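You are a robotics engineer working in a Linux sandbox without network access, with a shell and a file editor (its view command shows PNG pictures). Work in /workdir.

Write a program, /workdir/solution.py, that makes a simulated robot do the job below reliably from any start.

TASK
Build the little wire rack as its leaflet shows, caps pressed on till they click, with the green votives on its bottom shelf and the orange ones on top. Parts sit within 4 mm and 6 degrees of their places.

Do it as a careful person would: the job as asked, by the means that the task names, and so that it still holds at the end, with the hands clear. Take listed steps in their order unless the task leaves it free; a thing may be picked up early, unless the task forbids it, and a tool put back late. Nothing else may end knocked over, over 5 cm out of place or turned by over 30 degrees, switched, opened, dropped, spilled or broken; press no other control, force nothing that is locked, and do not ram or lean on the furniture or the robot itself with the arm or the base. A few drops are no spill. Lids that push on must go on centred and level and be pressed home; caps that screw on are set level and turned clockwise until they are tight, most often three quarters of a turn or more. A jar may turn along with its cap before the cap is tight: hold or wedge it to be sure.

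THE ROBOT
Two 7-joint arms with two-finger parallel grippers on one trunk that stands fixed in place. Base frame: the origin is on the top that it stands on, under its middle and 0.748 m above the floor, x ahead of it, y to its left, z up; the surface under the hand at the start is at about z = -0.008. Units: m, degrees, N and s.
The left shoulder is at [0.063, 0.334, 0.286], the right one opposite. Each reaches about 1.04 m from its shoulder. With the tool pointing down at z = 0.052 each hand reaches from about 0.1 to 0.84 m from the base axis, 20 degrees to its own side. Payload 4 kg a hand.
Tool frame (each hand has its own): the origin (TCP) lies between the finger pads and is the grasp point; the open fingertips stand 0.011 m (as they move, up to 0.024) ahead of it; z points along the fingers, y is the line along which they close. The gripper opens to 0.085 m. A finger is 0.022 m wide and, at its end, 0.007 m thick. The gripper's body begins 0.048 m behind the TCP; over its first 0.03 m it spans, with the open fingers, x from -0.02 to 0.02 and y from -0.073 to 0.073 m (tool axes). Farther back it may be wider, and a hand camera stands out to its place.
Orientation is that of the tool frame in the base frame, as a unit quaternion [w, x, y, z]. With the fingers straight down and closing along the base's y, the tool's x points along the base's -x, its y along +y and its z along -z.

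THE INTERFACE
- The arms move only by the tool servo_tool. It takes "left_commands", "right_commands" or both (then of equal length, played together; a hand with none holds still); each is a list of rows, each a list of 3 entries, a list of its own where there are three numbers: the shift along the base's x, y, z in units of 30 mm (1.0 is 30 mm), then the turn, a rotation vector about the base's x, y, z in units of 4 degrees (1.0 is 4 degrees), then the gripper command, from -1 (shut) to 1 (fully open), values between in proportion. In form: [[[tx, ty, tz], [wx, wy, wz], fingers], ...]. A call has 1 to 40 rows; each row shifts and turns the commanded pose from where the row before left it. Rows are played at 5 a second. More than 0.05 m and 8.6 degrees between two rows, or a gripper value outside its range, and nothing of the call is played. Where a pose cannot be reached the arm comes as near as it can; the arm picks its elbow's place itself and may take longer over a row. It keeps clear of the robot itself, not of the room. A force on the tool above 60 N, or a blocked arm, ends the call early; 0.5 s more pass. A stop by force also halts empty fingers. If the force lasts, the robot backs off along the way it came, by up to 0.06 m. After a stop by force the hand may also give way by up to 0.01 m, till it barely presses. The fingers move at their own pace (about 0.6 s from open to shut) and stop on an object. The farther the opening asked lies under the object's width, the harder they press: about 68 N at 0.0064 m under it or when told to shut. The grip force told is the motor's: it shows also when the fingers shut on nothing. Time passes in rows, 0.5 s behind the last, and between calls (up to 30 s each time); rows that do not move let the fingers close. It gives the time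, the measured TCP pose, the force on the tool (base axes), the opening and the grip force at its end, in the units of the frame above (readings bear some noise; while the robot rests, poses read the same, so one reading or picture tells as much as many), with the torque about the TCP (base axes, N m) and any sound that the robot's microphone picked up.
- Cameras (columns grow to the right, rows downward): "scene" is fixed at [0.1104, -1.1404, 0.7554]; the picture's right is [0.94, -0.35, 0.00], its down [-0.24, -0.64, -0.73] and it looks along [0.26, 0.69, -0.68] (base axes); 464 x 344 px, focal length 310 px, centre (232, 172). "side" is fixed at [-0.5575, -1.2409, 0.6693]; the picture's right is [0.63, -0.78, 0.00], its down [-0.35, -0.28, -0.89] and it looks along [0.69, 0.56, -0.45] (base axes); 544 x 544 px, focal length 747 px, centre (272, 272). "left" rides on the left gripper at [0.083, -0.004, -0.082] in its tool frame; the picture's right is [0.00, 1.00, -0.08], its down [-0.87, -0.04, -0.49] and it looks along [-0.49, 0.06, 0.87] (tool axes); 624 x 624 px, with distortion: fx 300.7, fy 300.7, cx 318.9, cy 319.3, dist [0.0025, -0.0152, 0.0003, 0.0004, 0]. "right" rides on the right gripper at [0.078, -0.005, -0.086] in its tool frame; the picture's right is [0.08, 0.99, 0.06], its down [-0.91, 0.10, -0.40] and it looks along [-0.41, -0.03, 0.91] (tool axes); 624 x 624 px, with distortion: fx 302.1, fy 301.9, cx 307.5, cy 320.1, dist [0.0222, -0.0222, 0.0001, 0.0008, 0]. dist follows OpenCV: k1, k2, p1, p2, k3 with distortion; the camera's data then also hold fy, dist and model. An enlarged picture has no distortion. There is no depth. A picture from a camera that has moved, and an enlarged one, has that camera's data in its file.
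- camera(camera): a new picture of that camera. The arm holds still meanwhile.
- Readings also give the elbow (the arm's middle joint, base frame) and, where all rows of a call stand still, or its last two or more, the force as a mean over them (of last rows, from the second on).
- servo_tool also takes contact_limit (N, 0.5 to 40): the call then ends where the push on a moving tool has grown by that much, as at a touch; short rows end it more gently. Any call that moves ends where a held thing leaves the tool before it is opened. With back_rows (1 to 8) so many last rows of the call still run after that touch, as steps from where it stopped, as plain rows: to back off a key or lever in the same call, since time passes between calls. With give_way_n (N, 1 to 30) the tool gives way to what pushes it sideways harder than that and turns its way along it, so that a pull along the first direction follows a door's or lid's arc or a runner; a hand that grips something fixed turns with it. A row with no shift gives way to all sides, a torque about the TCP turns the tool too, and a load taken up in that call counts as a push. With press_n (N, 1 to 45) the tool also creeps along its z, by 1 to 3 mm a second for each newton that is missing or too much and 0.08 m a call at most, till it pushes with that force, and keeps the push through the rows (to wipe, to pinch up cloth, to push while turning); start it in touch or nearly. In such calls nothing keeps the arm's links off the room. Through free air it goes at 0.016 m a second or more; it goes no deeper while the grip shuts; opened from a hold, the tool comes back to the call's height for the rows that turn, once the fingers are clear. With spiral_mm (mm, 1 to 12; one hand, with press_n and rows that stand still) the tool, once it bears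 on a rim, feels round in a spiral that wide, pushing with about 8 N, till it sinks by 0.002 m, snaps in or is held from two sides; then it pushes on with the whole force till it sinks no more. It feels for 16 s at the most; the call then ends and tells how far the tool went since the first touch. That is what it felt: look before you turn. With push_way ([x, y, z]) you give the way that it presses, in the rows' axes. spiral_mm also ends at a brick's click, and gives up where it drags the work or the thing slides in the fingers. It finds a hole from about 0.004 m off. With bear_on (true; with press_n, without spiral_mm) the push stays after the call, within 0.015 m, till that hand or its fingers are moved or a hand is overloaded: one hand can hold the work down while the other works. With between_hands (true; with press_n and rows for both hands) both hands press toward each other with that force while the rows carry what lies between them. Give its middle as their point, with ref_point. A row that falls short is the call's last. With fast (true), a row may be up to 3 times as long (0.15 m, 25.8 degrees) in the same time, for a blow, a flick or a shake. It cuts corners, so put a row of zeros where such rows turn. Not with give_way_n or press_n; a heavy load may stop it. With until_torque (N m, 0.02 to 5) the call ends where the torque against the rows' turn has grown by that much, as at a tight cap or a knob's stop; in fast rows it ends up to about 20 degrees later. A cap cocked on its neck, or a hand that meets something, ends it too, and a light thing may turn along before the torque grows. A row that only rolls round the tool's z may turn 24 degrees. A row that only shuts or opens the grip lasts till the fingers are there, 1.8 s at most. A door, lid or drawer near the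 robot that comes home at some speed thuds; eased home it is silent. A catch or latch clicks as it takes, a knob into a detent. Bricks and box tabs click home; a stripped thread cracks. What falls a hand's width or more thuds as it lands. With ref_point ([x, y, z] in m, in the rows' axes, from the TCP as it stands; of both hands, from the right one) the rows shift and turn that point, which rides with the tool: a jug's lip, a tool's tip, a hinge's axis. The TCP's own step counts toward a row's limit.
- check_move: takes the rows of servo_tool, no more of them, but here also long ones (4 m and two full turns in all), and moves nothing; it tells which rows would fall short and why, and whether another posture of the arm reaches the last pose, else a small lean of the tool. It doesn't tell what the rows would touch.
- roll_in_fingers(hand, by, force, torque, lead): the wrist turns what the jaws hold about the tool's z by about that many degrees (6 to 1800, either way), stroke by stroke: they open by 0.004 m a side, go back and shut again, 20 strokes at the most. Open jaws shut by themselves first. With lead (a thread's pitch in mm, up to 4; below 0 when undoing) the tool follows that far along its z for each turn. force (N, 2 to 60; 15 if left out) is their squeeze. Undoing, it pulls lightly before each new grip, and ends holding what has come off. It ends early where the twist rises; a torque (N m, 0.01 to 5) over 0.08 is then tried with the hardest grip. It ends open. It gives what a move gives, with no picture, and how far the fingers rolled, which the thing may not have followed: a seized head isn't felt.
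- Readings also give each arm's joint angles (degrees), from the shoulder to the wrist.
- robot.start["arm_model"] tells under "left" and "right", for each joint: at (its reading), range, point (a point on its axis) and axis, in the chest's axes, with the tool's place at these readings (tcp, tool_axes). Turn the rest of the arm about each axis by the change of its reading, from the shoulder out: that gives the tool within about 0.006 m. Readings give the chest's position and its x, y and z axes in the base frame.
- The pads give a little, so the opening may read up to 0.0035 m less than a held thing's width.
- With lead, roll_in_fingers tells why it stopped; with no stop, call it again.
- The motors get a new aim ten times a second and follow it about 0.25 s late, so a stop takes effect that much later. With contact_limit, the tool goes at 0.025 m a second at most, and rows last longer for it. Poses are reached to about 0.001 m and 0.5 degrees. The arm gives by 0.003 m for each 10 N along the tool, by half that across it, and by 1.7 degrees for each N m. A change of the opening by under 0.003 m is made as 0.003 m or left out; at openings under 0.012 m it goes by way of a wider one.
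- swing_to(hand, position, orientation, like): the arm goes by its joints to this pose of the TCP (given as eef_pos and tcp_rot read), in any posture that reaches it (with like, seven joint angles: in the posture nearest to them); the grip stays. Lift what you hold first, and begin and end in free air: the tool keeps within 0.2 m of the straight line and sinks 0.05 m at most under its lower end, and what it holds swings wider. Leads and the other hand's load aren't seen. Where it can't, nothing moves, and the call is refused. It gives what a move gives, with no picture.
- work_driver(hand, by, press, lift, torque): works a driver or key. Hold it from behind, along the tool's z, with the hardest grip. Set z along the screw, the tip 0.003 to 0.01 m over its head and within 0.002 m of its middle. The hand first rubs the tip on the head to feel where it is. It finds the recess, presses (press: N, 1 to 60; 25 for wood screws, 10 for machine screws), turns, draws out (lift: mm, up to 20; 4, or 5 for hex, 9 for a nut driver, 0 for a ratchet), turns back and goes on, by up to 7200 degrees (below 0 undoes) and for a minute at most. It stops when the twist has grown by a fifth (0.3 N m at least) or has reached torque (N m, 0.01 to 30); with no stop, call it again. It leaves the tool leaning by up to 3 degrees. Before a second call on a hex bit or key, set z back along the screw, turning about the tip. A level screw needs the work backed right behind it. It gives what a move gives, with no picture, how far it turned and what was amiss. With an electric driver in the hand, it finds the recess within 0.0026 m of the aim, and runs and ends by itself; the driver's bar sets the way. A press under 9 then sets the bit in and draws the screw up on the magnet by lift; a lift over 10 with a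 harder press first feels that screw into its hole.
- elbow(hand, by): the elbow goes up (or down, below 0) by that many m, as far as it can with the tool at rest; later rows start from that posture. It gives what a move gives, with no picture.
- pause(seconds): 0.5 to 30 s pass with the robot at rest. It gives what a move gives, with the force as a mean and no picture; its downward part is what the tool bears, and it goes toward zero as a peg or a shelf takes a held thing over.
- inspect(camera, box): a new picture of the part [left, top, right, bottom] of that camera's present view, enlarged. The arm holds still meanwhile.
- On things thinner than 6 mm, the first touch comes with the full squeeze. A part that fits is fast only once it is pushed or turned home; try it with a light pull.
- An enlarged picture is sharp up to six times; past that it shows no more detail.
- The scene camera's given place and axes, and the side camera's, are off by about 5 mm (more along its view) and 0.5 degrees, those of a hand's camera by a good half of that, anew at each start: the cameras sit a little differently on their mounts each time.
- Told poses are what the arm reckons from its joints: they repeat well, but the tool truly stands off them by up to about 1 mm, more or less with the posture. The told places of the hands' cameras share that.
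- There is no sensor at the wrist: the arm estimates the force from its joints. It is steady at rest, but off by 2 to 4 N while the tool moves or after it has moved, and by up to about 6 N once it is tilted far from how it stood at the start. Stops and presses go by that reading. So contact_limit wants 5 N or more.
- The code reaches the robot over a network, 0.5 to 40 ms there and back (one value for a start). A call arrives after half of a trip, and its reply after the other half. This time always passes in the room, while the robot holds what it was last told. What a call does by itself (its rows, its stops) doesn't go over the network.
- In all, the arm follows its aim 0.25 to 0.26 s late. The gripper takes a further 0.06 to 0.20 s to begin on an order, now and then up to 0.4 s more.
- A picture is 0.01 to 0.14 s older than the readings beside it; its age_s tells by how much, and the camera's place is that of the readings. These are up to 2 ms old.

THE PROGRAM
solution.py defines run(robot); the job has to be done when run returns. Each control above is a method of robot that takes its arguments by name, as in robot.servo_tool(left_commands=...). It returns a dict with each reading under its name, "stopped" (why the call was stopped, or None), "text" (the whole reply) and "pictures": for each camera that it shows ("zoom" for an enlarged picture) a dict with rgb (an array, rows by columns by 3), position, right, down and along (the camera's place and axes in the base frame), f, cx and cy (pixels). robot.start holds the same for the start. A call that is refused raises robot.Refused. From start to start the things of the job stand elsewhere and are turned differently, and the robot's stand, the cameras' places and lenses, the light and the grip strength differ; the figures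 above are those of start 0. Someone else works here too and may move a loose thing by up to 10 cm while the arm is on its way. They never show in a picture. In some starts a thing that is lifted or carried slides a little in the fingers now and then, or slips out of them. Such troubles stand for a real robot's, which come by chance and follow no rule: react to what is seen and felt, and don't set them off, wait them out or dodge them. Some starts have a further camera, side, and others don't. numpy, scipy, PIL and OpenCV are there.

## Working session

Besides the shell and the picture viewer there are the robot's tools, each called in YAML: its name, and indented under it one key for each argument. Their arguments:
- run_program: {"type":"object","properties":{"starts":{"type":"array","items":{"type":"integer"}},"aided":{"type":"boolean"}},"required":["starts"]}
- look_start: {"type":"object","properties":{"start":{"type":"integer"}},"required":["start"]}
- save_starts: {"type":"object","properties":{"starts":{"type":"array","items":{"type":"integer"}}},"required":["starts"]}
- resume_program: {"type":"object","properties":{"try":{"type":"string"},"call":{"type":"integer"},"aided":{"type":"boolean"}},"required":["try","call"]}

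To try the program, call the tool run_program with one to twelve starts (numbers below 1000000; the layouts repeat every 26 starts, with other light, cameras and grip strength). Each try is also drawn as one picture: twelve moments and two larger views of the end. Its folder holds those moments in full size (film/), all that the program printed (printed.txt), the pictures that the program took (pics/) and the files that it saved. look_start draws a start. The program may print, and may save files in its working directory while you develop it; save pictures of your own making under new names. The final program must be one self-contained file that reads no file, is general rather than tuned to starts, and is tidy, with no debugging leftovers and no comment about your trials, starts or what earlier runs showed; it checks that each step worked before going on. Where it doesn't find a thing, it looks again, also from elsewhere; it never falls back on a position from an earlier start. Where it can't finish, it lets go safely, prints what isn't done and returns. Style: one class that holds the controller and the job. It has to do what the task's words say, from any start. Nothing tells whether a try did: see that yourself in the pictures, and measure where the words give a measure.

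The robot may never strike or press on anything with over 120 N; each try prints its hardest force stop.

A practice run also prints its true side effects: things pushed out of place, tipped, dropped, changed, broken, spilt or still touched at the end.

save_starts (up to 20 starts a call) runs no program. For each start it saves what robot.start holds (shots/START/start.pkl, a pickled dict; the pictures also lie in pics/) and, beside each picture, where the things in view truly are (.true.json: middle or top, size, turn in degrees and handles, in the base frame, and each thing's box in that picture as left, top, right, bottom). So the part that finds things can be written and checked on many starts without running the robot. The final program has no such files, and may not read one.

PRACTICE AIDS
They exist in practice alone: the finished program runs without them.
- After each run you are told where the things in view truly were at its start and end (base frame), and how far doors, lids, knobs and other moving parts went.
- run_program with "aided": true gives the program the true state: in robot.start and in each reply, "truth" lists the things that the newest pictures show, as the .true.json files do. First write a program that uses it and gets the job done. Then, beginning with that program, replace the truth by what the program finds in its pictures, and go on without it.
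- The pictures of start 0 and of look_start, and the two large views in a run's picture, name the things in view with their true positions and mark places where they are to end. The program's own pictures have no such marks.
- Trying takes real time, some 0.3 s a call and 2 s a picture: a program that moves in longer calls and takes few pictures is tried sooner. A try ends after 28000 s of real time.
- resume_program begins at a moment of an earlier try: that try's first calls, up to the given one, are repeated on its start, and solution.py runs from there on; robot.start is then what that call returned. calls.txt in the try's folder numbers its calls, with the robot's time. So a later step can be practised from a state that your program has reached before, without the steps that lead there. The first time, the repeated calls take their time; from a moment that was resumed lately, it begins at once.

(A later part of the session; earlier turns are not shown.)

```bash
cd /workdir && cat src/e_find.py
```

```text
# ---------------------------------------------------------------- finding parts on the table
# An area is (x from, y from, x to, y to). Maps of it have x along their columns and y along their rows.

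TABLE = np.array([-0.12, -0.95, 0.85, 0.6])
GRAIN, CELL = 0.8 * MM, 0.07
ALONG = np.arange(-105, 106)
LEANING = rot(60 * DEG * X)


def area_around(point, half=0.25):
    return TABLE if point is None else point[[0, 1, 0, 1]] + (-half, -half, half, half)


def laid_flat(view, area, height, grain=GRAIN, slant=1.3):
    """What the view shows of a level plane: its place in the area's map, its colours and where they hold."""
    eye = view.pose[:3, 3]
    rows, columns = view.hidden.shape
    corners = (np.array([(0, 0), (columns, 0), (0, rows), (columns, rows)]) - view.centre) / view.f
    rays = np.c_[corners, np.ones(4)] @ view.pose[:3, :3].T
    spread = eye[:2] + (eye[2] - height) * np.clip(rays[:, :2] / np.maximum(-rays[:, 2:], 0.05), -slant, slant)
    low, high = ((np.clip([spread.min(0), spread.max(0)], area[:2], area[2:]) - area[:2]) / grain).astype(int)
    if min(high - low) < 8 or eye[2] < height:
        return None
    origin = np.append(area[:2] + low * grain, height)
    lens = np.array([[view.f, 0, view.centre[0]], [0, view.f, view.centre[1]], [0, 0, 1]])
    warp = lens @ view.pose[:3, :3].T @ np.c_[grain * X, grain * Y, origin - eye]
    rgb, seen = (cv2.warpPerspective(image, warp, tuple(high - low), flags=cv2.WARP_INVERSE_MAP | way)
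                 for image, way in ((view.rgb, cv2.INTER_LINEAR), (1 - view.hidden, cv2.INTER_NEAREST)))
    return np.s_[low[1]:high[1], low[0]:high[0]], rgb, cv2.erode(seen, np.ones((7, 7), np.uint8))


def map_size(area, grain=GRAIN):
    return int((area[3] - area[1]) / grain) + 1, int((area[2] - area[0]) / grain) + 1


def level_edges(views, area, height, slant=1.3):
    """The mean edge field of the views on a level plane: only edges at that height add up."""
    total, count = np.zeros((*map_size(area), 2), np.float32), np.full(map_size(area), 0.5, np.float32)
    for window, rgb, seen in filter(None, (laid_flat(view, area, height, GRAIN, slant) for view in views)):
        for top in range(0, len(rgb), 256):
            band = np.s_[top:top + 256]
            total[window][band] += edge_field(tone_of(rgb[band]), 0.05) * seen[band, :, None]
        count[window] += seen
    total /= count[..., None]
    return total


def ring_map(field, radii):
    span = int(max(radii) / GRAIN) + 2
    v, u = np.mgrid[-span:span + 1, -span:span + 1]
    band = sum(np.maximum(1 - abs(np.hypot(u, v) - radius / GRAIN), 0) for radius in radii)
    return sum(cv2.filter2D(plane, -1, band * wave(2 * np.arctan2(v, u)) / band.sum())
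               for plane, wave in zip(cv2.split(field), (np.cos, np.sin)))


def peaks(score, count, spacing):
    """The pixels of the highest scores, at least the spacing apart."""
    score, found = score.copy(), []
    for _ in range(count):
        _, top, _, spot = cv2.minMaxLoc(score)
        if top > 0.06:
            found.append(np.array(spot, float))
            cv2.circle(score, spot, int(spacing), 0, -1)
    return found


def shelf_guesses(score, kind):
    """Pixels and headings at which all four corners of a shelf lie on rings."""
    yaws = np.arange(0, 2 * np.pi, 0.4 * DEG)
    corners = np.array([mark.offset[0] + 1j * mark.offset[1] for mark in kind.marks]) / GRAIN * np.exp(1j * yaws)[:, None]
    widened, found = cv2.dilate(score, np.ones((3, 3), np.uint8)), []
    for (u, v), first in itertools.product(peaks(score, 30, 12), (0, 1)):
        spots = u + 1j * v + corners - corners[:, first:first + 1]
        total = np.sqrt(np.maximum(sample(widened, np.dstack([spots.real, spots.imag])), 0)).sum(1)
        middle = spots[total.argmax()].mean()
        found.append((total.max(), np.array([middle.real, middle.imag]), yaws[total.argmax()]))
    return [guess[1:] for guess in sorted(found, key=lambda guess: -guess[0])[:20]]


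def rail_guesses(field, count):
    """Pixels and headings of straight bars that stand alone and end after a rail's length."""
    small = cv2.split(cv2.resize(field, None, fx=1 / 3, fy=1 / 3, interpolation=cv2.INTER_AREA))
    v, u = np.mgrid[-36:37, -36:37] * 2.4
    best, heading = np.zeros_like(small[0]), np.zeros_like(small[0])
    for yaw in np.arange(0, np.pi, 2.5 * DEG):
        along, across = abs(u * np.cos(yaw) + v * np.sin(yaw)), abs(v * np.cos(yaw) - u * np.sin(yaw))
        line = np.clip(2 - across / 2, 0, 1)
        bar, ends, sides = line * (along < 58), line * (abs(along - 75) < 9), (abs(across - 9) < 4) * (along < 58)
        score = cv2.filter2D(-float(np.cos(2 * yaw)) * small[0] - float(np.sin(2 * yaw)) * small[1], -1,
                             bar / bar.sum() - 0.5 * ends / ends.sum() - 0.7 * sides / sides.sum())
        heading[score > best] = yaw
        best = np.maximum(best, score)
    return [(3 * spot + 1, heading[int(spot[1]), int(spot[0])] + turn)
            for spot in peaks(best, count // 2, 7) for turn in (0, np.pi)]


def ring_colour(view, pose, height, radius, side=0):
    """The colour along a level ring on the part: all round, or on its near (1) or far (-1) side."""
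    eye = apply(inverse(pose), view.pose[:3, 3]) * side
    angles = np.arctan2(eye[1], eye[0]) + np.linspace(-1, 1, 25) * (0.5 if side else 3)
    ring = apply(pose, [radius * bearing(angle) + height * Z for angle in angles])
    return np.median(sample(view.rgb, project(view, ring)[None])[0], axis=0) + 4.0


def darkness(view, middle, inner, outer):
    """How dark it is on a ring round the middle, against a wider ring (radii in mm)."""
    return 1 - ring_colour(view, frame(middle), 0, inner * MM).sum() / ring_colour(view, frame(middle), 0, outer * MM).sum()


def looks_black(view, middle):
    return darkness(view, middle, 7.5, 26) > 0.15


def looks_domed(view, pose):
    """Whether a cap's black top shows there, and not its bore."""
    return looks_black(view, apply(pose, 0.02 * Z)) and darkness(view, apply(pose, 0.022 * Z), 2, 7.5) < 0.3


def redness(view, votive, pose):
    """How much redder than green a votive's glass is, against its white wax: about 0.9 if orange, -0.2 if green."""
    height, outer, inner = votive.rings
    glass = (ring_colour(view, pose, height, (outer + inner) / 2) * ring_colour(view, pose, 0.7 * height, 0.97 * outer, 1)
             * ring_colour(view, pose, 0.9 * height, inner, -1)) / ring_colour(view, pose, 0.8 * height, 0.3 * inner) ** 3
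    return np.log(glass[0] / glass[1])


def best_views(views, point):
    showing = [view for view in views if in_sight(view, project(view, [point]), 15)[0]]
    return sorted(showing, key=lambda view: apart(view.pose[:3, 3], point))[:4]


def examine(views, kind, pose):
    """Check a guess in the views that show it best; gives the part, with how well it matches."""
    sightings, turn = [], 2 * DEG * (kind.name == "rail")
    for mark in kind.waiting:
        showing = best_views(views, apply(pose, mark.offset + mark.shape.at.mean(0)))
        sightings.append([seen for view in showing if (kind.name != "cap" or looks_domed(view, pose))
                          and (seen := sight(view, mark, pose, 10 * MM if turn else 3 * MM, (0, 0, turn)))])
    clear = [seen for group in sightings for seen in group if seen.match > 0.3]
    if turn and clear:
        pose = frame(pose[:3, 3], max(clear, key=lambda seen: seen.match).pose[:3, :3])
    if clear:
        pose = settle(pose, clear, [5 * MM, 5 * MM, 0.5 * MM, 0, 0, 2 * DEG], noise=0.5 * MM)
    fill = [0.15] * (min(len(views), 2) if len(sightings) == 1 else 1)
    matches = [sorted([seen.match * agrees(seen, pose, 3 * MM) for seen in group] + fill)[-len(fill):] for group in sightings]
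    part = Record(kind=kind, pose=pose, sightings=sightings, match=np.mean(matches))
    if kind.name == "votive":
        part.redness = np.median([redness(view, kind, pose) for view in showing] or 0)
    return part


def vacant(part, others):
    middle = apply(part.pose, [part.kind.rings[0] / 2 * Z])
    return clearance(middle, blocks_of(*others)) > 4 * MM


def margin(part):
    return part.match - part.kind.chance


def likeliest(candidates, known):
    """The candidates that lie neither in a known part nor in a better candidate; the best come first."""
    found = []
    for part in sorted(candidates, key=margin, reverse=True):
        found += [part] if vacant(part, known + found) else []
    return found


def spot(views, kind, area, table, known, tries=30):
    """The parts of a kind that stand in the area, other than the known ones; the best matches come first."""
    height, *radii = kind.rings
    field = level_edges(views, area, table + kind.rests + height)
    if not radii:
        guesses = rail_guesses(field, tries)
    elif len(kind.marks) > 1:
        guesses = shelf_guesses(ring_map(field, radii), kind)
    else:
        guesses = [(pixel, 0) for pixel in peaks(ring_map(field, radii), tries, radii[0] / GRAIN)]
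    checked = []
    for pixel, yaw in guesses:
        pose = upright(np.append(area[:2] + pixel * GRAIN, table + kind.rests), yaw)
        new = not radii or all(apart(pose[:3, 3], part.pose[:3, 3]) > 5 * MM for part in checked)
        if new and vacant(Record(kind=kind, pose=pose), known):
            checked.append(examine(views, kind, pose))
    return likeliest(checked, known)


def holder_of(views, post, scale):
    """The square block that a post stands on, or None."""
    mark, = make_marks(([], oblong(-HOLDER, -HOLDER, HOLDER, HOLDER, 0)), scale)
    tries = [sight(view, mark, upright(post.pose[:3, 3], yaw), 0.036, (0, 0, 2 * DEG))
             for view in best_views(views, post.pose[:3, 3])[:2] for yaw in np.arange(0, 90, 3) * DEG]
    for seen in sorted((seen for seen in tries if seen and seen.match > 0.45), key=lambda seen: -seen.match):
        pose = frame(at_height(seen.eye, seen.point, post.pose[2, 3]), seen.pose[:3, :3])
        return block(pose, -post.kind.rests, 0, [HOLDER * scale * MM] * 2)
    return None


def tumbled(kind, tilts):
    """Axes for a part in all headings at each of the tilts, close enough that its ends are never far off."""
    for tilt in np.multiply(tilts, DEG):
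        count = int(max(np.sin(tilt), len(kind.spins) == 2) * 2 * np.pi * kind.size / (3 * MM)) + 1
        yield from (rot(yaw * Z) @ rot(tilt * X) for yaw in np.arange(count) * 2 * np.pi / count)


def resting(kind, ground, axes):
    """The pose of a fallen part that lies with its middle over a point of the ground."""
    return frame(ground - axes @ kind.middle * (1, 1, 0) - (kind.sparse.at @ axes[2]).min() * Z, axes)


def guesses_near(view, kind, ground, tilts):
    """The poses of a fallen part on a cell of the ground that look likeliest in one view, each with its match."""
    per_metre = view.f / apply(inverse(view.pose), ground + 0.02 * Z)[2]
    pixel, half = project(view, ground + 0.02 * Z), (CELL + 1.6 * kind.size) * per_metre
    window, found = crop(view, pixel - half, pixel + half, int(min(kind.size / 28, MM) * per_metre + 0.5) or 1), []
    window.field, window.per_metre = cv2.blur(edge_field(window.tone), (3, 3)), per_metre * window.f / view.f
    for axes in tumbled(kind, tilts):
        pose = resting(kind, ground, axes)
        for match, guess in best_shifts(window, kind.sparse, pose, 0.65 * CELL, 1):
            middle = at_height(view.pose[:3, 3], apply(guess, kind.middle), apply(pose, kind.middle)[2])
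            if kind.name != "cap" or looks_black(view, middle):
                found.append((match, frame(middle - axes @ kind.middle, axes)))
    return sorted(found, key=lambda guess: -guess[0])[:16]


def confirm(views, kind, pose, propped):
    """Fit a guess from the first view to all the views, as it lies or propped up on something; gives the part."""
    middle = apply(pose, kind.middle)
    way = views[0].pose[:3, 3] - middle
    rough = [window for view in views if (window := window_on(view, kind.sparse, pose, 0.025, min(kind.size / 28, MM)))]
    pose = max((shifted(pose, way * higher * MM / way[2]) for higher in range(0, 1 + 36 * propped, 2)),
               key=lambda pose: edge_match(kind.sparse, pose, rough))
    slack = np.array([5 * MM, 5 * MM, 5 * MM * propped, 10 * DEG * propped, 10 * DEG * propped, 10 * DEG])
    pivot = inverse(pose) @ frame(apply(pose, kind.middle))
    pose = fit_edges(kind.sparse, pose, rough, slack, (3, 3, 2, 1.2), pivot)
    fine = [window for view in views if (window := window_on(view, kind.whole, pose, 3 * MM))]
    pose = fit_edges(kind.whole, pose, fine, slack, (2, 1.2), pivot)
    matches = sorted([edge_match(kind.whole, pose, [window]) for window in fine] + [0.15])
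    possible = (apply(pose, kind.middle)[2] > middle[2] - 2 * MM
                and (kind.name != "cap" or all(looks_black(view, apply(pose, kind.middle)) for view in views[:2])))
    return Record(kind=kind, pose=pose, match=np.mean(matches[-2:]) * possible - 0.04 * propped)


def seek(views, kind, area, height, tilts):
    """Fallen parts of a kind in the area, on ground of that height and at about one of these tilts."""
    if "post" in kind.name:
        return list(paired_posts([ends for view in views for ends in post_guesses(view, kind, area, height + 0.015)], kind, height))
    cells = []
    for x, y in itertools.product(np.arange(*area[::2], CELL), np.arange(*area[1::2], CELL)):
        ground = np.array([x + CELL / 2, y + CELL / 2, height])
        cells += [(view, guesses) for view in best_views(views, ground)[:1] if (guesses := guesses_near(view, kind, ground, tilts))]
    return [confirm([view] + without(best_views(views, apply(pose, kind.middle)), view)[:2], kind, pose, propped)
            for view, guesses in sorted(cells, key=lambda cell: -cell[1][0][0])[:20]
            for match, pose in guesses if match > 0.75 * guesses[0][0] for propped in (False, True)]


def saturated(contrast, floor):
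    return contrast ** 2 / (contrast ** 2 + floor ** 2)


def post_signs(tone, seen):
    """What tells a post that lies along the rows of a map: steps and dark lines across it, and streaks along it."""
    band = cv2.blur(tone, (1, 9))
    steps = saturated(cv2.morphologyEx(band, cv2.MORPH_GRADIENT, np.ones((1, 3))), 0.07)
    lines = cv2.dilate(saturated(cv2.morphologyEx(band, cv2.MORPH_BLACKHAT, np.ones((1, 5))), 0.05), np.ones((1, 3)))
    streaks = cv2.blur(saturated(cv2.Sobel(cv2.blur(tone, (11, 1)), -1, 0, 1), 0.4), (1, 15))
    return cv2.merge([sign * seen for sign in (steps, lines, streaks)])


def post_pattern(length, half):
    """The weights of these signs along a post of that length (mm) whose tip is half pixels from its middle."""
    z = (ALONG / half + 1) * length / 2
    to_end, to_groove = (abs(z[:, None] - marks).min(1) for marks in ((0, length - PIN, length), grooves(length)))
    on = (z > 0) & (z < length)
    ends, lines, smooth, beyond, on = (part / part.sum() for part in (
        to_end < 1, to_groove < 0.9, on & (to_end > 2.5) & (to_groove > 2.5), ~on & (to_end < 12), on))
    return np.c_[0.25 * ends - 0.5 * smooth, 0.3 * lines, 0.35 * on - 0.15 * beyond].ravel()


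def post_guesses(view, kind, area, height):
    """Lying posts as one view shows them on a level plane: sightings of the heel and the tip of each."""
    if not (flat := laid_flat(view, area, height, slant=0.85)):
        return []
    (rows, columns), rgb, seen = flat
    tone, size, guesses = np.log(rgb.mean(2, np.float32) + 16), int(np.hypot(*seen.shape)) + 80, []
    halves = np.outer((1, -1), np.arange(0.82, 1.15, 0.02)).ravel() * kind.size / GRAIN
    patterns = np.float32([post_pattern(kind.length, half) for half in halves])
    for degrees in range(0, 180, 2):
        warp = cv2.getRotationMatrix2D((0, 0), degrees, 1)
        warp[:, 2] = (size - warp[:, :2] @ seen.shape[::-1]) / 2
        signs = post_signs(*(cv2.warpAffine(image, warp, (size, size)) for image in (tone, seen)))
        rough = cv2.blur(cv2.transform(signs, np.array([(-1.0, 2.0, 1.0)])), (int(kind.length), 1))
        v, u = 2 * np.array(np.divmod(np.argsort(rough[::2, ::2], axis=None)[-1500:], (size + 1) // 2))
        u, v = np.r_[u, u + 1], np.r_[v, v]
        scores = sample(signs, np.c_[u, v][:, None] + np.outer(ALONG, (1, 0))).reshape(len(v), -1) @ patterns.T
        _, match, _, (pattern, best) = cv2.minMaxLoc(scores)
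        ends = (u[best], v[best]) + np.outer((-1, 1), (halves[pattern], 0))
        ends = area[:2] + ((ends - warp[:, 2]) @ warp[:, :2] + (columns.start, rows.start)) * GRAIN
        guesses.append([Record(point=np.append(end, height), eye=view.pose[:3, 3], match=match) for end in ends])
    return [ends for ends in sorted(guesses, key=lambda ends: -ends[0].match)[:20] if ends[0].match > 0.35]


def paired_posts(guesses, kind, ground):
    """The lying posts on which guesses from several views agree. What these show is a post's upper side."""
    pairs = []
    for a, b in itertools.combinations(guesses, 2):
        ends, gaps = zip(*map(meeting, a, b))
        if apart(a[0].eye, b[0].eye) > 0.08 and max(*gaps, abs(np.linalg.norm(ends[1] - ends[0]) - 2 * kind.size)) < 4 * MM:
            pairs.append(((a[0].match + b[0].match) / 2, np.array(ends)))
    for match, ends in pairs:
        heel, tip = np.mean([other for score, other in pairs if score > 0.8 * match and apart(other, ends).max() < 7 * MM], axis=0)
        middle, way, radius = (heel + tip) / 2 - 5 * MM * Z, tip - heel, kind.rings[1]
        if middle[2] < ground + radius + 3.5 * MM:
            middle[2], way[2] = ground + radius, 0
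        axes = unit([np.cross(Z, way), np.cross(way, np.cross(Z, way)), way]).T
        yield Record(kind=kind, pose=frame(middle - axes @ kind.middle, axes), match=match)


def gauge(views, area, table):
    """The kit's scale and the table's height, from collars that show in more than one view."""
    shelf = make_kit(1.0)["shelf"]
    collar, sightings, height = Record(shape=shelf.marks[0].shape, offset=np.zeros(3)), [], table + COLLAR * MM
    for view in views:
        around = view.pose[[0, 1, 0, 1], 3] + (-0.4, -0.4, 0.4, 0.4)
        for pixel in peaks(ring_map(level_edges([view], around, height), (10 * MM, 5.45 * MM)), 6, 12):
            seen = sight(view, collar, frame(np.append(around[:2] + pixel * GRAIN, height)), 2 * MM)
            seen = seen and sight(view, collar, seen.pose, MM)
            if seen and seen.match > 0.5:
                sightings.append(seen)
    votes = []
    for a, b in itertools.combinations(sightings, 2):
        base, gap = b.eye - a.eye, (a.point - a.eye) - (b.point - b.eye)
        if np.linalg.norm(base) > 0.08:
            scale = base @ gap / (gap @ gap)
            if abs(scale - 1) < 0.2 and np.linalg.norm(base - scale * gap) < 4 * MM:
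                votes.append((scale, a.eye[2] + scale * (a.point[2] - a.eye[2] - COLLAR * MM)))
    return np.median(votes, axis=0) if len(votes) >= 3 else None


def regauge(shelves):
    """The factor by which the scale is off, and the table's height, from the corners of whole shelves."""
    factors, heights = [], []
    for shelf in shelves:
        corners = []
        for mark, group in zip(shelf.kind.marks, shelf.sightings):
            group = [seen for seen in group if seen.match > 0.4 and agrees(seen, shelf.pose, 4 * MM)]
            if len(group) > 1:
                pose = settle(shelf.pose, group, [5 * MM] * 3 + [0] * 3, noise=0.3 * MM)
                corners.append((apply(pose, mark.offset), mark.offset))
                heights.append(pose[2, 3])
        factors += [apart(a, b) / apart(p, q) for (a, p), (b, q) in itertools.combinations(corners, 2)
                    if apart(p, q) > 0.15]
    return (np.median(factors), np.median(heights)) if factors else None


def seen_from(plane, view):
    return amended(view, pose=inverse(plane) @ view.pose)


def printed_points(views, area):
    """Points of print that two views share, on boards that lean back from the robot."""
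    plane, extent = frame(0.6 * X, rot(-90 * DEG * Z) @ LEANING), np.array([-area[3], -0.15, -area[1], 0.4])
    sift, shots, points = cv2.SIFT_create(1200, contrastThreshold=0.015), [], [np.zeros((0, 3))]
    for view in views:
        if view.pose[0, 3] > 0.4 and (flat := laid_flat(seen_from(plane, view), extent, 0, 1.5 * MM, 3)):
            keys, codes = sift.detectAndCompute(*flat[1:])
            if len(keys) > 10:
                spots = extent[:2] + (cv2.KeyPoint_convert(keys) + (flat[0][1].start, flat[0][0].start)) * 1.5 * MM
                eye = view.pose[:3, 3]
                shots.append((eye, unit(apply(plane, np.c_[spots, 0 * spots[:, 0]]) - eye), codes))
    for (a, rays_a, codes_a), (b, rays_b, codes_b) in itertools.combinations(shots, 2):
        for best, second in cv2.BFMatcher().knnMatch(codes_a, codes_b, 2):
            if best.distance < 0.8 * second.distance:
                rays = np.c_[rays_a[best.queryIdx], -rays_b[best.trainIdx]]
                lengths = np.linalg.lstsq(rays, b - a, rcond=None)[0]
                if np.linalg.norm(rays @ lengths - (b - a)) < 3 * MM:
                    points.append(a + lengths[0] * rays[:, 0])
    return np.vstack(points)


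def leaflets(views, area, table):
    """The room that the leaflets take: slabs through planes full of print, as wide as their side edges show."""
    points, found = printed_points(views, area) - table * Z, []
    points = points[(points[:, 2] > 0.01) & (points[:, 2] < 0.3)]
    while len(points) > 25:
        planes = []
        for yaw in np.arange(-130, -50, 0.5) * DEG:
            axes = rot(yaw * Z) @ LEANING
            depths = np.sort(points @ axes[:, 2])
            counts = np.searchsorted(depths, depths + 4 * MM) - np.arange(len(depths))
            planes.append((counts.max(), yaw, depths[counts.argmax()] + 2 * MM, axes))
        count, _, depth, axes = max(planes)
        if count < 25:
            break
        plane = frame(depth / axes[0, 2] * X, axes)
        along, _, off = apply(inverse(plane), points).T
        inked = np.sort(along[abs(off) < 3 * MM])
        counts = np.searchsorted(inked, inked + 0.44) - np.arange(len(inked))
        first, last = np.percentile(inked[counts.argmax():][:counts.max()], (2, 98))
        extent = np.array([last - 0.5, 0.01, first + 0.5, 0.22])
        plane = shifted(plane, table * Z)
        upright_edges = level_edges([seen_from(plane, view) for view in views], extent, 0, 3)[..., 0].mean(0)
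        left, right = np.meshgrid(*[extent[0] + GRAIN * np.arange(len(upright_edges))] * 2)
        score = (upright_edges + upright_edges[:, None]) * (left < first) * (right > last) * (abs(right - left - 0.42) < 0.05)
        left, right = (left.flat[score.argmax()], right.flat[score.argmax()]) if score.max() > 0.6 else (first, last)
        slab = plane @ frame(((left + right) / 2, 0, -0.055), rot(-90 * DEG * X))
        found.append(block(slab, 0, 0.32, ((right - left) / 2 + 5 * MM, 0.06)))
        points = points[(along < left - 0.05) | (along > right + 0.05)]
    return found
```

```bash
cd /workdir && cat src/f_arm.py; cat dbg.py; cat cfg.txt
```

```text
# ---------------------------------------------------------------- the arms
# Postures keep the elbow up, over the line from the shoulder to the wrist. Angles are in radians.

UPPER, FORE, WRIST = 0.4208, 0.3143, 0.3095
LOWEST, HIGHEST = np.array([(-165, -115, -1, 14, -91, -112, -160), (165, 115, 1, 144, 91, 112, 160)]) * DEG
HOVER, LIFT = 0.06, 0.035


def pointing(yaw, tilt=0.0):
    """The axes of a tool that points down with its camera toward the yaw, tilted about the line it closes along."""
    return rot(yaw * Z) @ rot(tilt * Y) * (1, -1, -1)


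def backed(tool, by=HOVER):
    return shifted(tool, -by * tool[:3, 2])


def hovering(tool, by=HOVER):
    """Where a laden hand waits: back along the tool, so that its camera sees the place, and clear of it."""
    return shifted(backed(tool, by), max(0.045 + by * tool[2, 2], 0) * Z)


def posture(hand, tool):
    reach = apply(tool, -WRIST * Z) - hand.shoulder
    turn = np.arctan2(reach[1], reach[0])
    bend = np.arccos(np.clip((reach @ reach - UPPER ** 2 - FORE ** 2) / (2 * UPPER * FORE), -1, 1))
    lean = np.arctan2(np.hypot(*reach[:2]), reach[2]) - np.arctan2(FORE * np.sin(bend), UPPER + FORE * np.cos(bend))
    wrist = (rot(turn * Z) @ rot((lean + bend) * Y)).T @ tool[:3, :3] * (-1, -1, 1)
    roll = wrap(np.arctan2(wrist[1, 2], wrist[0, 2]), np.pi)
    wrist = rot(-roll * Z) @ wrist
    return np.array([turn, lean, 0, bend, roll, np.arctan2(wrist[0, 2], wrist[2, 2]), np.arctan2(wrist[1, 0], wrist[1, 1])])


def links(hand, angles):
    """The frames of the upper arm, the forearm and the tool."""
    turn, lean, _, bend, roll, pitch, spin = angles
    upper = frame(hand.shoulder, rot(turn * Z) @ rot(lean * Y))
    fore = upper @ frame(UPPER * Z, rot(bend * Y))
    return upper, fore, fore @ frame(FORE * Z, rot(roll * Z) @ rot(pitch * Y)) @ upright(WRIST * Z, spin + np.pi)


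def strain(hand, tool):
    """How awkward the pose is for the arm; infinite if it is out of reach."""
    angles = posture(hand, tool)
    if (angles < LOWEST).any() or (angles > HIGHEST).any():
        return np.inf
    bend, roll, _, spin = angles[3:] / DEG
    return 0.8 * ((bend - 80) / 63) ** 8 + 0.5 * (roll / 90) ** 2 + 0.6 * (spin / 160) ** 4


def raised(hand, tool, height):
    """The pose lifted to that height, and drawn in as far as the arm's reach demands."""
    tool = shifted(tool, max(height - tool[2, 3], 0) * Z)
    reach = apply(tool, -WRIST * Z) - hand.shoulder
    excess = np.hypot(*reach[:2]) - np.sqrt(max(0.712 ** 2 - reach[2] ** 2, 0.01))
    return shifted(tool, -max(excess, 0) * unit(reach * (1, 1, 0)))


def climb(hand, tool, height, step=0.04):
    count = max(int(np.ceil((height - tool[2, 3]) / step)), 1)
    return [raised(hand, tool, z) for z in np.linspace(tool[2, 3], height, count + 1)[1:]]


def sweep(hand, start, end):
    """The poses that the tool passes when the arm goes by its joints."""
    first, last = posture(hand, start), posture(hand, end)
    count = int((abs(last - first) / (4, 4, 4, 6, 10, 10, 12)).max() / DEG) + 2
    return [links(hand, angles)[2] for angles in np.linspace(first, last, count)]


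def column_blocks(hand):
    foot = frame(hand.shoulder * (1, 1, 0))
    return [block(foot, -0.02, 0.004, (0.053, 0.053)), block(foot, 0, 0.29, rounding=0.056)]


def arm_blocks(hand, tool):
    upper, fore, _ = links(hand, posture(hand, tool))
    return [block(upper, 0, UPPER + 0.05, rounding=0.06), block(fore, 0, FORE + 0.05, rounding=0.06),
            block(tool, -WRIST, 0.025, rounding=0.11), *column_blocks(hand)]


def hand_balls(opening, kind=None, hold=None):
    """Small balls that cover the hand and what it holds: their places in the tool frame, and their radii."""
    balls = []
    for index, hull in enumerate(hand_hulls(opening)):
        counts = [int(np.linalg.norm(hull[7] - hull[7 - corner]) / (0.009 if index < 6 else 0.014)) + 2 for corner in (4, 2, 1)]
        grid = np.stack(np.meshgrid(*(np.linspace(0, 1, count) for count in counts)), -1).reshape(-1, 3)
        grid = grid[(grid % 1 == 0).any(1)]
        weights = abs(1 - np.array(list(itertools.product((0, 1), repeat=3))) - grid[:, None]).prod(2)
        balls.append(np.c_[weights @ hull, np.full(len(grid), 0 if index < 6 else 4 * MM)])
    if kind:
        balls.append(np.pad(apply(hold, kind.whole.at[::4]), ((0, 0), (0, 1))))
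    balls = np.vstack(balls)
    return balls[:, :3], balls[:, 3]


def room(hand, tool, balls, blocks, enough):
    """The least gap between the arm in this pose and the blocks, or between its hand and the arm itself."""
    upper, fore, _ = links(hand, posture(hand, tool))
    bones = [apply(link, np.outer(np.linspace(*span, 9), Z))
             for link, span in ((upper, (0.08, UPPER)), (fore, (0, FORE)), (tool, (-WRIST, -0.15)))]
    own = column_blocks(hand) + [block(upper, 0, UPPER, rounding=0.045)]
    return min(clearance(np.vstack(bones), blocks, 0.052, enough), clearance(apply(tool, balls[0]), blocks + own, balls[1], enough))


def handy_turns(kind, grip, pose):
    """The turns of a part with which the fingers come from above and close along a level line."""
    ups = pose[2] @ kind.spins @ grip.pose
    return list(kind.spins[(abs(ups[:, 1]) < 0.22) & (ups[:, 2] < -0.4)])


def station_cost(hand, tool, empty, laden, blocks, table):
    """How awkward it is to work in this pose: to come and go along the tool and straight up."""
    heights = apply(tool, empty[0])[:, 2] - table
    headroom = heights[empty[1] > 0].min()
    if heights.min() < -MM or headroom < 0.01:
        return np.inf
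    cost = max(strain(hand, pose) for pose in (tool, backed(tool), hovering(tool)))
    if cost == np.inf:
        return cost
    stops = [(backed(tool, by), empty) for by in (0, HOVER / 2)]
    stops += [(pose, laden) for pose in (hovering(tool), shifted(tool, LIFT * Z), *climb(hand, backed(tool), 0.3, 0.06))]
    gap = min(15 * MM, headroom - 0.01)
    for pose, balls in stops:
        gap = room(hand, pose, balls, blocks, gap)
        if gap < 0:
            return np.inf
    return cost + 4 * (1 - gap / (15 * MM)) ** 2 + 15 * max(0.09 - headroom, 0)


def route(hand, start, goal, balls, blocks, table):
    """A low way to the goal that keeps clear: poses to rise through, to swing to and to sink through."""
    best, least = None, np.inf
    for height in np.arange(max(min(start[2, 3], goal[2, 3], 0.45), 0.2), 0.5, 0.035):
        up, down = climb(hand, start, height), [goal] + climb(hand, goal, height)
        first, last = posture(hand, up[-1]), posture(hand, down[-1])
        halfway = links(hand, (first + last) / 2)[2]
        wide = frame(hand.shoulder * (1, 1, 0) + 0.45 * bearing((first[0] + last[0]) / 2) + height * Z, halfway[:3, :3])
        for detour, via in enumerate(([halfway] * int(abs(first - last)[:6].max() > 70 * DEG), [raised(hand, wide, height)])):
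            cost, gap, stops = height + 0.05 * detour, 0.04, [up[-1], *via, down[-1]]
            if cost + 4 * MM / gap >= least or detour and strain(hand, via[0]) == np.inf:
                continue
            for tool in (pose for leg in zip(stops, stops[1:]) for pose in sweep(hand, *leg)):
                gap = min(gap, apply(tool, balls[0])[:, 2].min() - table - 0.11)
                gap = room(hand, tool, balls, blocks, gap) if gap > 0 else gap
            if gap > 0 and cost + 4 * MM / gap < least:
                best, least = (up, stops[1:], down[-2::-1]), cost + 4 * MM / gap
    return best


# ======== development logging (not part of the final program)
import time as _t, os as _os, pickle as _pk, traceback as _tb, resource as _rs
cv2.setNumThreads(1)
np.set_printoptions(precision=1,suppress=True,linewidth=220,floatmode='fixed')
_LOG=open('log.txt','w',buffering=1);_S=Record(n=0,calls=0,clock=0,t0=_t.time(),pics=None,depth=0)
def log(*a): print(f'{_S.calls}|{_S.clock:.0f}',*a,file=_LOG)
def p6(T): return np.r_[T[:3,3]/MM,rotvec(T[:3,:3])/DEG]
def _wrap(name,before=None,after=None):
    f=getattr(RackBuilder,name,None)
    if f is None: return
    def g(s,*a,**k):
        if before: before(s,*a,**k)
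        try: r=f(s,*a,**k)
        except Setback as e: log('!!',name,e);raise
        if after: after(s,r,*a,**k)
        return r
    setattr(RackBuilder,name,g)
class _Rob:
    def __init__(s,r): s._r=r
    def __getattr__(s,name):
        f=getattr(s._r,name)
        if name not in('servo_tool','swing_to','inspect','pause','camera','check_move'): return f
        def g(**k):
            _S.calls+=1;r=f(**k);_S.clock=r.get('clock',_S.clock)
            if 'truth' in r and r['truth']: _S.truth=r['truth']
            if name in('inspect','camera','check_move'): return r
            h=k.get('hand') or [x for x in k if 'commands' in x][0][:-9]
            ex={a:v for a,v in r.items() if not a.startswith(('left','right','chest','text','pictures','truth','clock')) and v}
            if 'as much as was asked' in str(ex.get('stopped')): ex['stopped']='touch'
            ex={a:(v.split('): ')[-1][:40] if a=='stopped' else v) for a,v in ex.items() if not a.startswith('stopped in')}
            q=np.array(r[h+'_joint angles']).round().astype(int)
            log('   ',name[:5],h[0],np.array(r[h+'_eef_pos'])/MM,'F',np.array(r[h+'_ft_force']),'w',round(r[h+'_gripper_width']/MM,1),r[h+'_finger_force'],'q',q,'*' if ex else '',ex or '')
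            return r
        return g
_sight=sight
def sight(view,mark,pose,reach,*a,**k):
    g=_sight(view,mark,pose,reach,*a,**k)
    if _S.pics is not None: _S.pics.append((view,mark,g))
    return g
def _draw(view,items,name):
    im=view.rgb[...,::-1].astype(np.float32);im=np.clip(im*(120/max(np.median(im.max(2)),40)),0,255).astype(np.uint8).copy();im[(view.hidden>0)&(np.indices(view.hidden.shape).sum(0)%8==0),0]=200
    for (sh,T),col in zip(items,[(0,255,0),(0,0,255),(255,255,0)]):
        for p in outline(sh,T,view)[1]: cv2.circle(im,tuple(np.round(p*16).astype(int).tolist()),18,col,-1,cv2.LINE_AA,4)
    _os.makedirs('o',exist_ok=True);cv2.imwrite(f'o/{name}.jpg',im)
def _mb(s,*a,**k): _S.pics=[]
def _ma(s,r,hand,marks,pose,*a,**k):
    P,_S.pics=_S.pics,None;tag=_tb.extract_stack()[-3].name;n0=_S.n+1
    for v,m,g in P:
        _S.n+=1;_draw(v,([(m.shape,g.pose)] if g else [])+([(m.shape,r@frame(m.offset))] if r is not None else []),f'{_S.n:03d}')
    log('  M',tag,f'#{n0}','NONE' if r is None else p6(inverse(pose)@r),' '.join('-' if not g else f'{100*g.match:.0f}'+('' if r is None else f'/{np.linalg.norm(miss(g,apply(r,g.offset)))/MM:.1f}/{(apply(r,g.offset)-g.point)@unit(g.point-g.eye)/MM:.0f}') for v,m,g in P))
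_wrap('measure',_mb,_ma)
def _sv(s,r,*a,**k):
    log('SURVEY',s.scale and round(s.scale,4),round(s.table/MM,1),[(p.kind.name[:2],int(100*p.match)) for p in s.loose],'MB',_rs.getrusage(0).ru_maxrss>>10,'real',int(_t.time()-_S.t0))
    log('   ',[(p.kind.name[:2],*(p.pose[:2,3]/MM).round().astype(int).tolist()) for p in s.loose])
_wrap('survey',None,_sv)
_held_pose=held_pose
def held_pose(shots,kind,pose,tool):
    whole,pivot=kind.whole,inverse(pose)@tool;t=_t.process_time();r=_held_pose(shots,kind,pose,tool);n0=_S.n+1
    if not shots: return r
    for v,m in shots: _S.n+=1;_draw(v,[(whole,pose)]+([(whole,r)] if r is not None else []),f'{_S.n:03d}')
    log('  M feel',f'#{n0}','NONE' if r is None else p6(inverse(pose@pivot)@r@pivot),r is not None and int(100*edge_match(whole,r,[w for v,m in shots if (w:=window_on(v,whole,r,MM))])),'%.1fs'%(_t.process_time()-t))
    return r
def _save(s,*a,**k):
    _os.makedirs('st',exist_ok=True);d={k:v for k,v in vars(s).items() if k!='robot'};L=[h.lens for h in s.hands]
    for h in s.hands: h.lens=(None,*h.lens[1:])
    _pk.dump(d,open(f'st/{_S.calls}.pkl','wb'))
    for h,l in zip(s.hands,L): h.lens=l
def _cb(s,b,*a,**k):
    _save(s);A=b.part.pose@b.spin@b.grip.pose;B=s.rack.pose@b.place@b.grip.pose
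    log('PLAN',b.part.kind.name,b.hand.name,b.part.pose[:3,3]/MM,'cost %.1f tilt %.0f %.0f part %.0f %.0f'%(b.cost,180-tilt_of(A)/DEG,180-tilt_of(B)/DEG,tilt_of(b.part.pose)/DEG,tilt_of(b.place)/DEG),'' if a else 'ASIDE')
_wrap('carry',_cb,lambda s,r,*a,**k:log('CARRY',r));_wrap('find_again',_save)
_wrap('calibrate',None,lambda s,r,h:log('CAL',h.name,p6(h.mount@inverse(h.told_mount))))
_wrap('seat',None,lambda s,r,h,T,d:log('SEAT',r,(h.tool-T)[:3,3]/MM))
for _n in('pick','put','click','fly','locate'):_wrap(_n)
_wrap('find_rack',lambda s,st:log('STEP',st.name))
def print(*a,_p=print,**k):
    _p(*a,**k)
    if 'file' not in k: log('PRINT',*a)
_CFG=eval(open('/workdir/cfg.txt').read());_START=int('0'+(_os.getcwd().split('_start')+[''])[1])
if _CFG.get('state'):
    def _init(s,robot):
        vars(s).update(_pk.load(open('/workdir/runs/%s/st/%d.pkl'%_CFG['state'],'rb')));s.robot=robot;s.note(robot.start);_S.calls=_CFG['state'][1]
        for h in s.hands: h.lens=(np.zeros((624,624,3),np.uint8),*h.lens[1:])
        s.kit=make_kit(s.scale)
        for p in s.loose+s.fitted: p.kind=s.kit[p.kind.name].fallen if hasattr(p.kind,'sparse') else s.kit[p.kind.name]
        old,s.steps=s.steps,make_steps(s.scale)
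        for a,b in zip(old,s.steps): b.done=a.done
    RackBuilder.__init__=_init;RackBuilder.prepare=lambda s:exec(_CFG.get('then',''),globals(),dict(s=s))
_run=run
def run(robot):
    try: _run(_Rob(robot))
    except Exception: log(_tb.format_exc());raise
    finally: log('END real',int(_t.time()-_S.t0),'cpu',int(_t.process_time()),'MB',_rs.getrusage(0).ru_maxrss>>10)
{}
```

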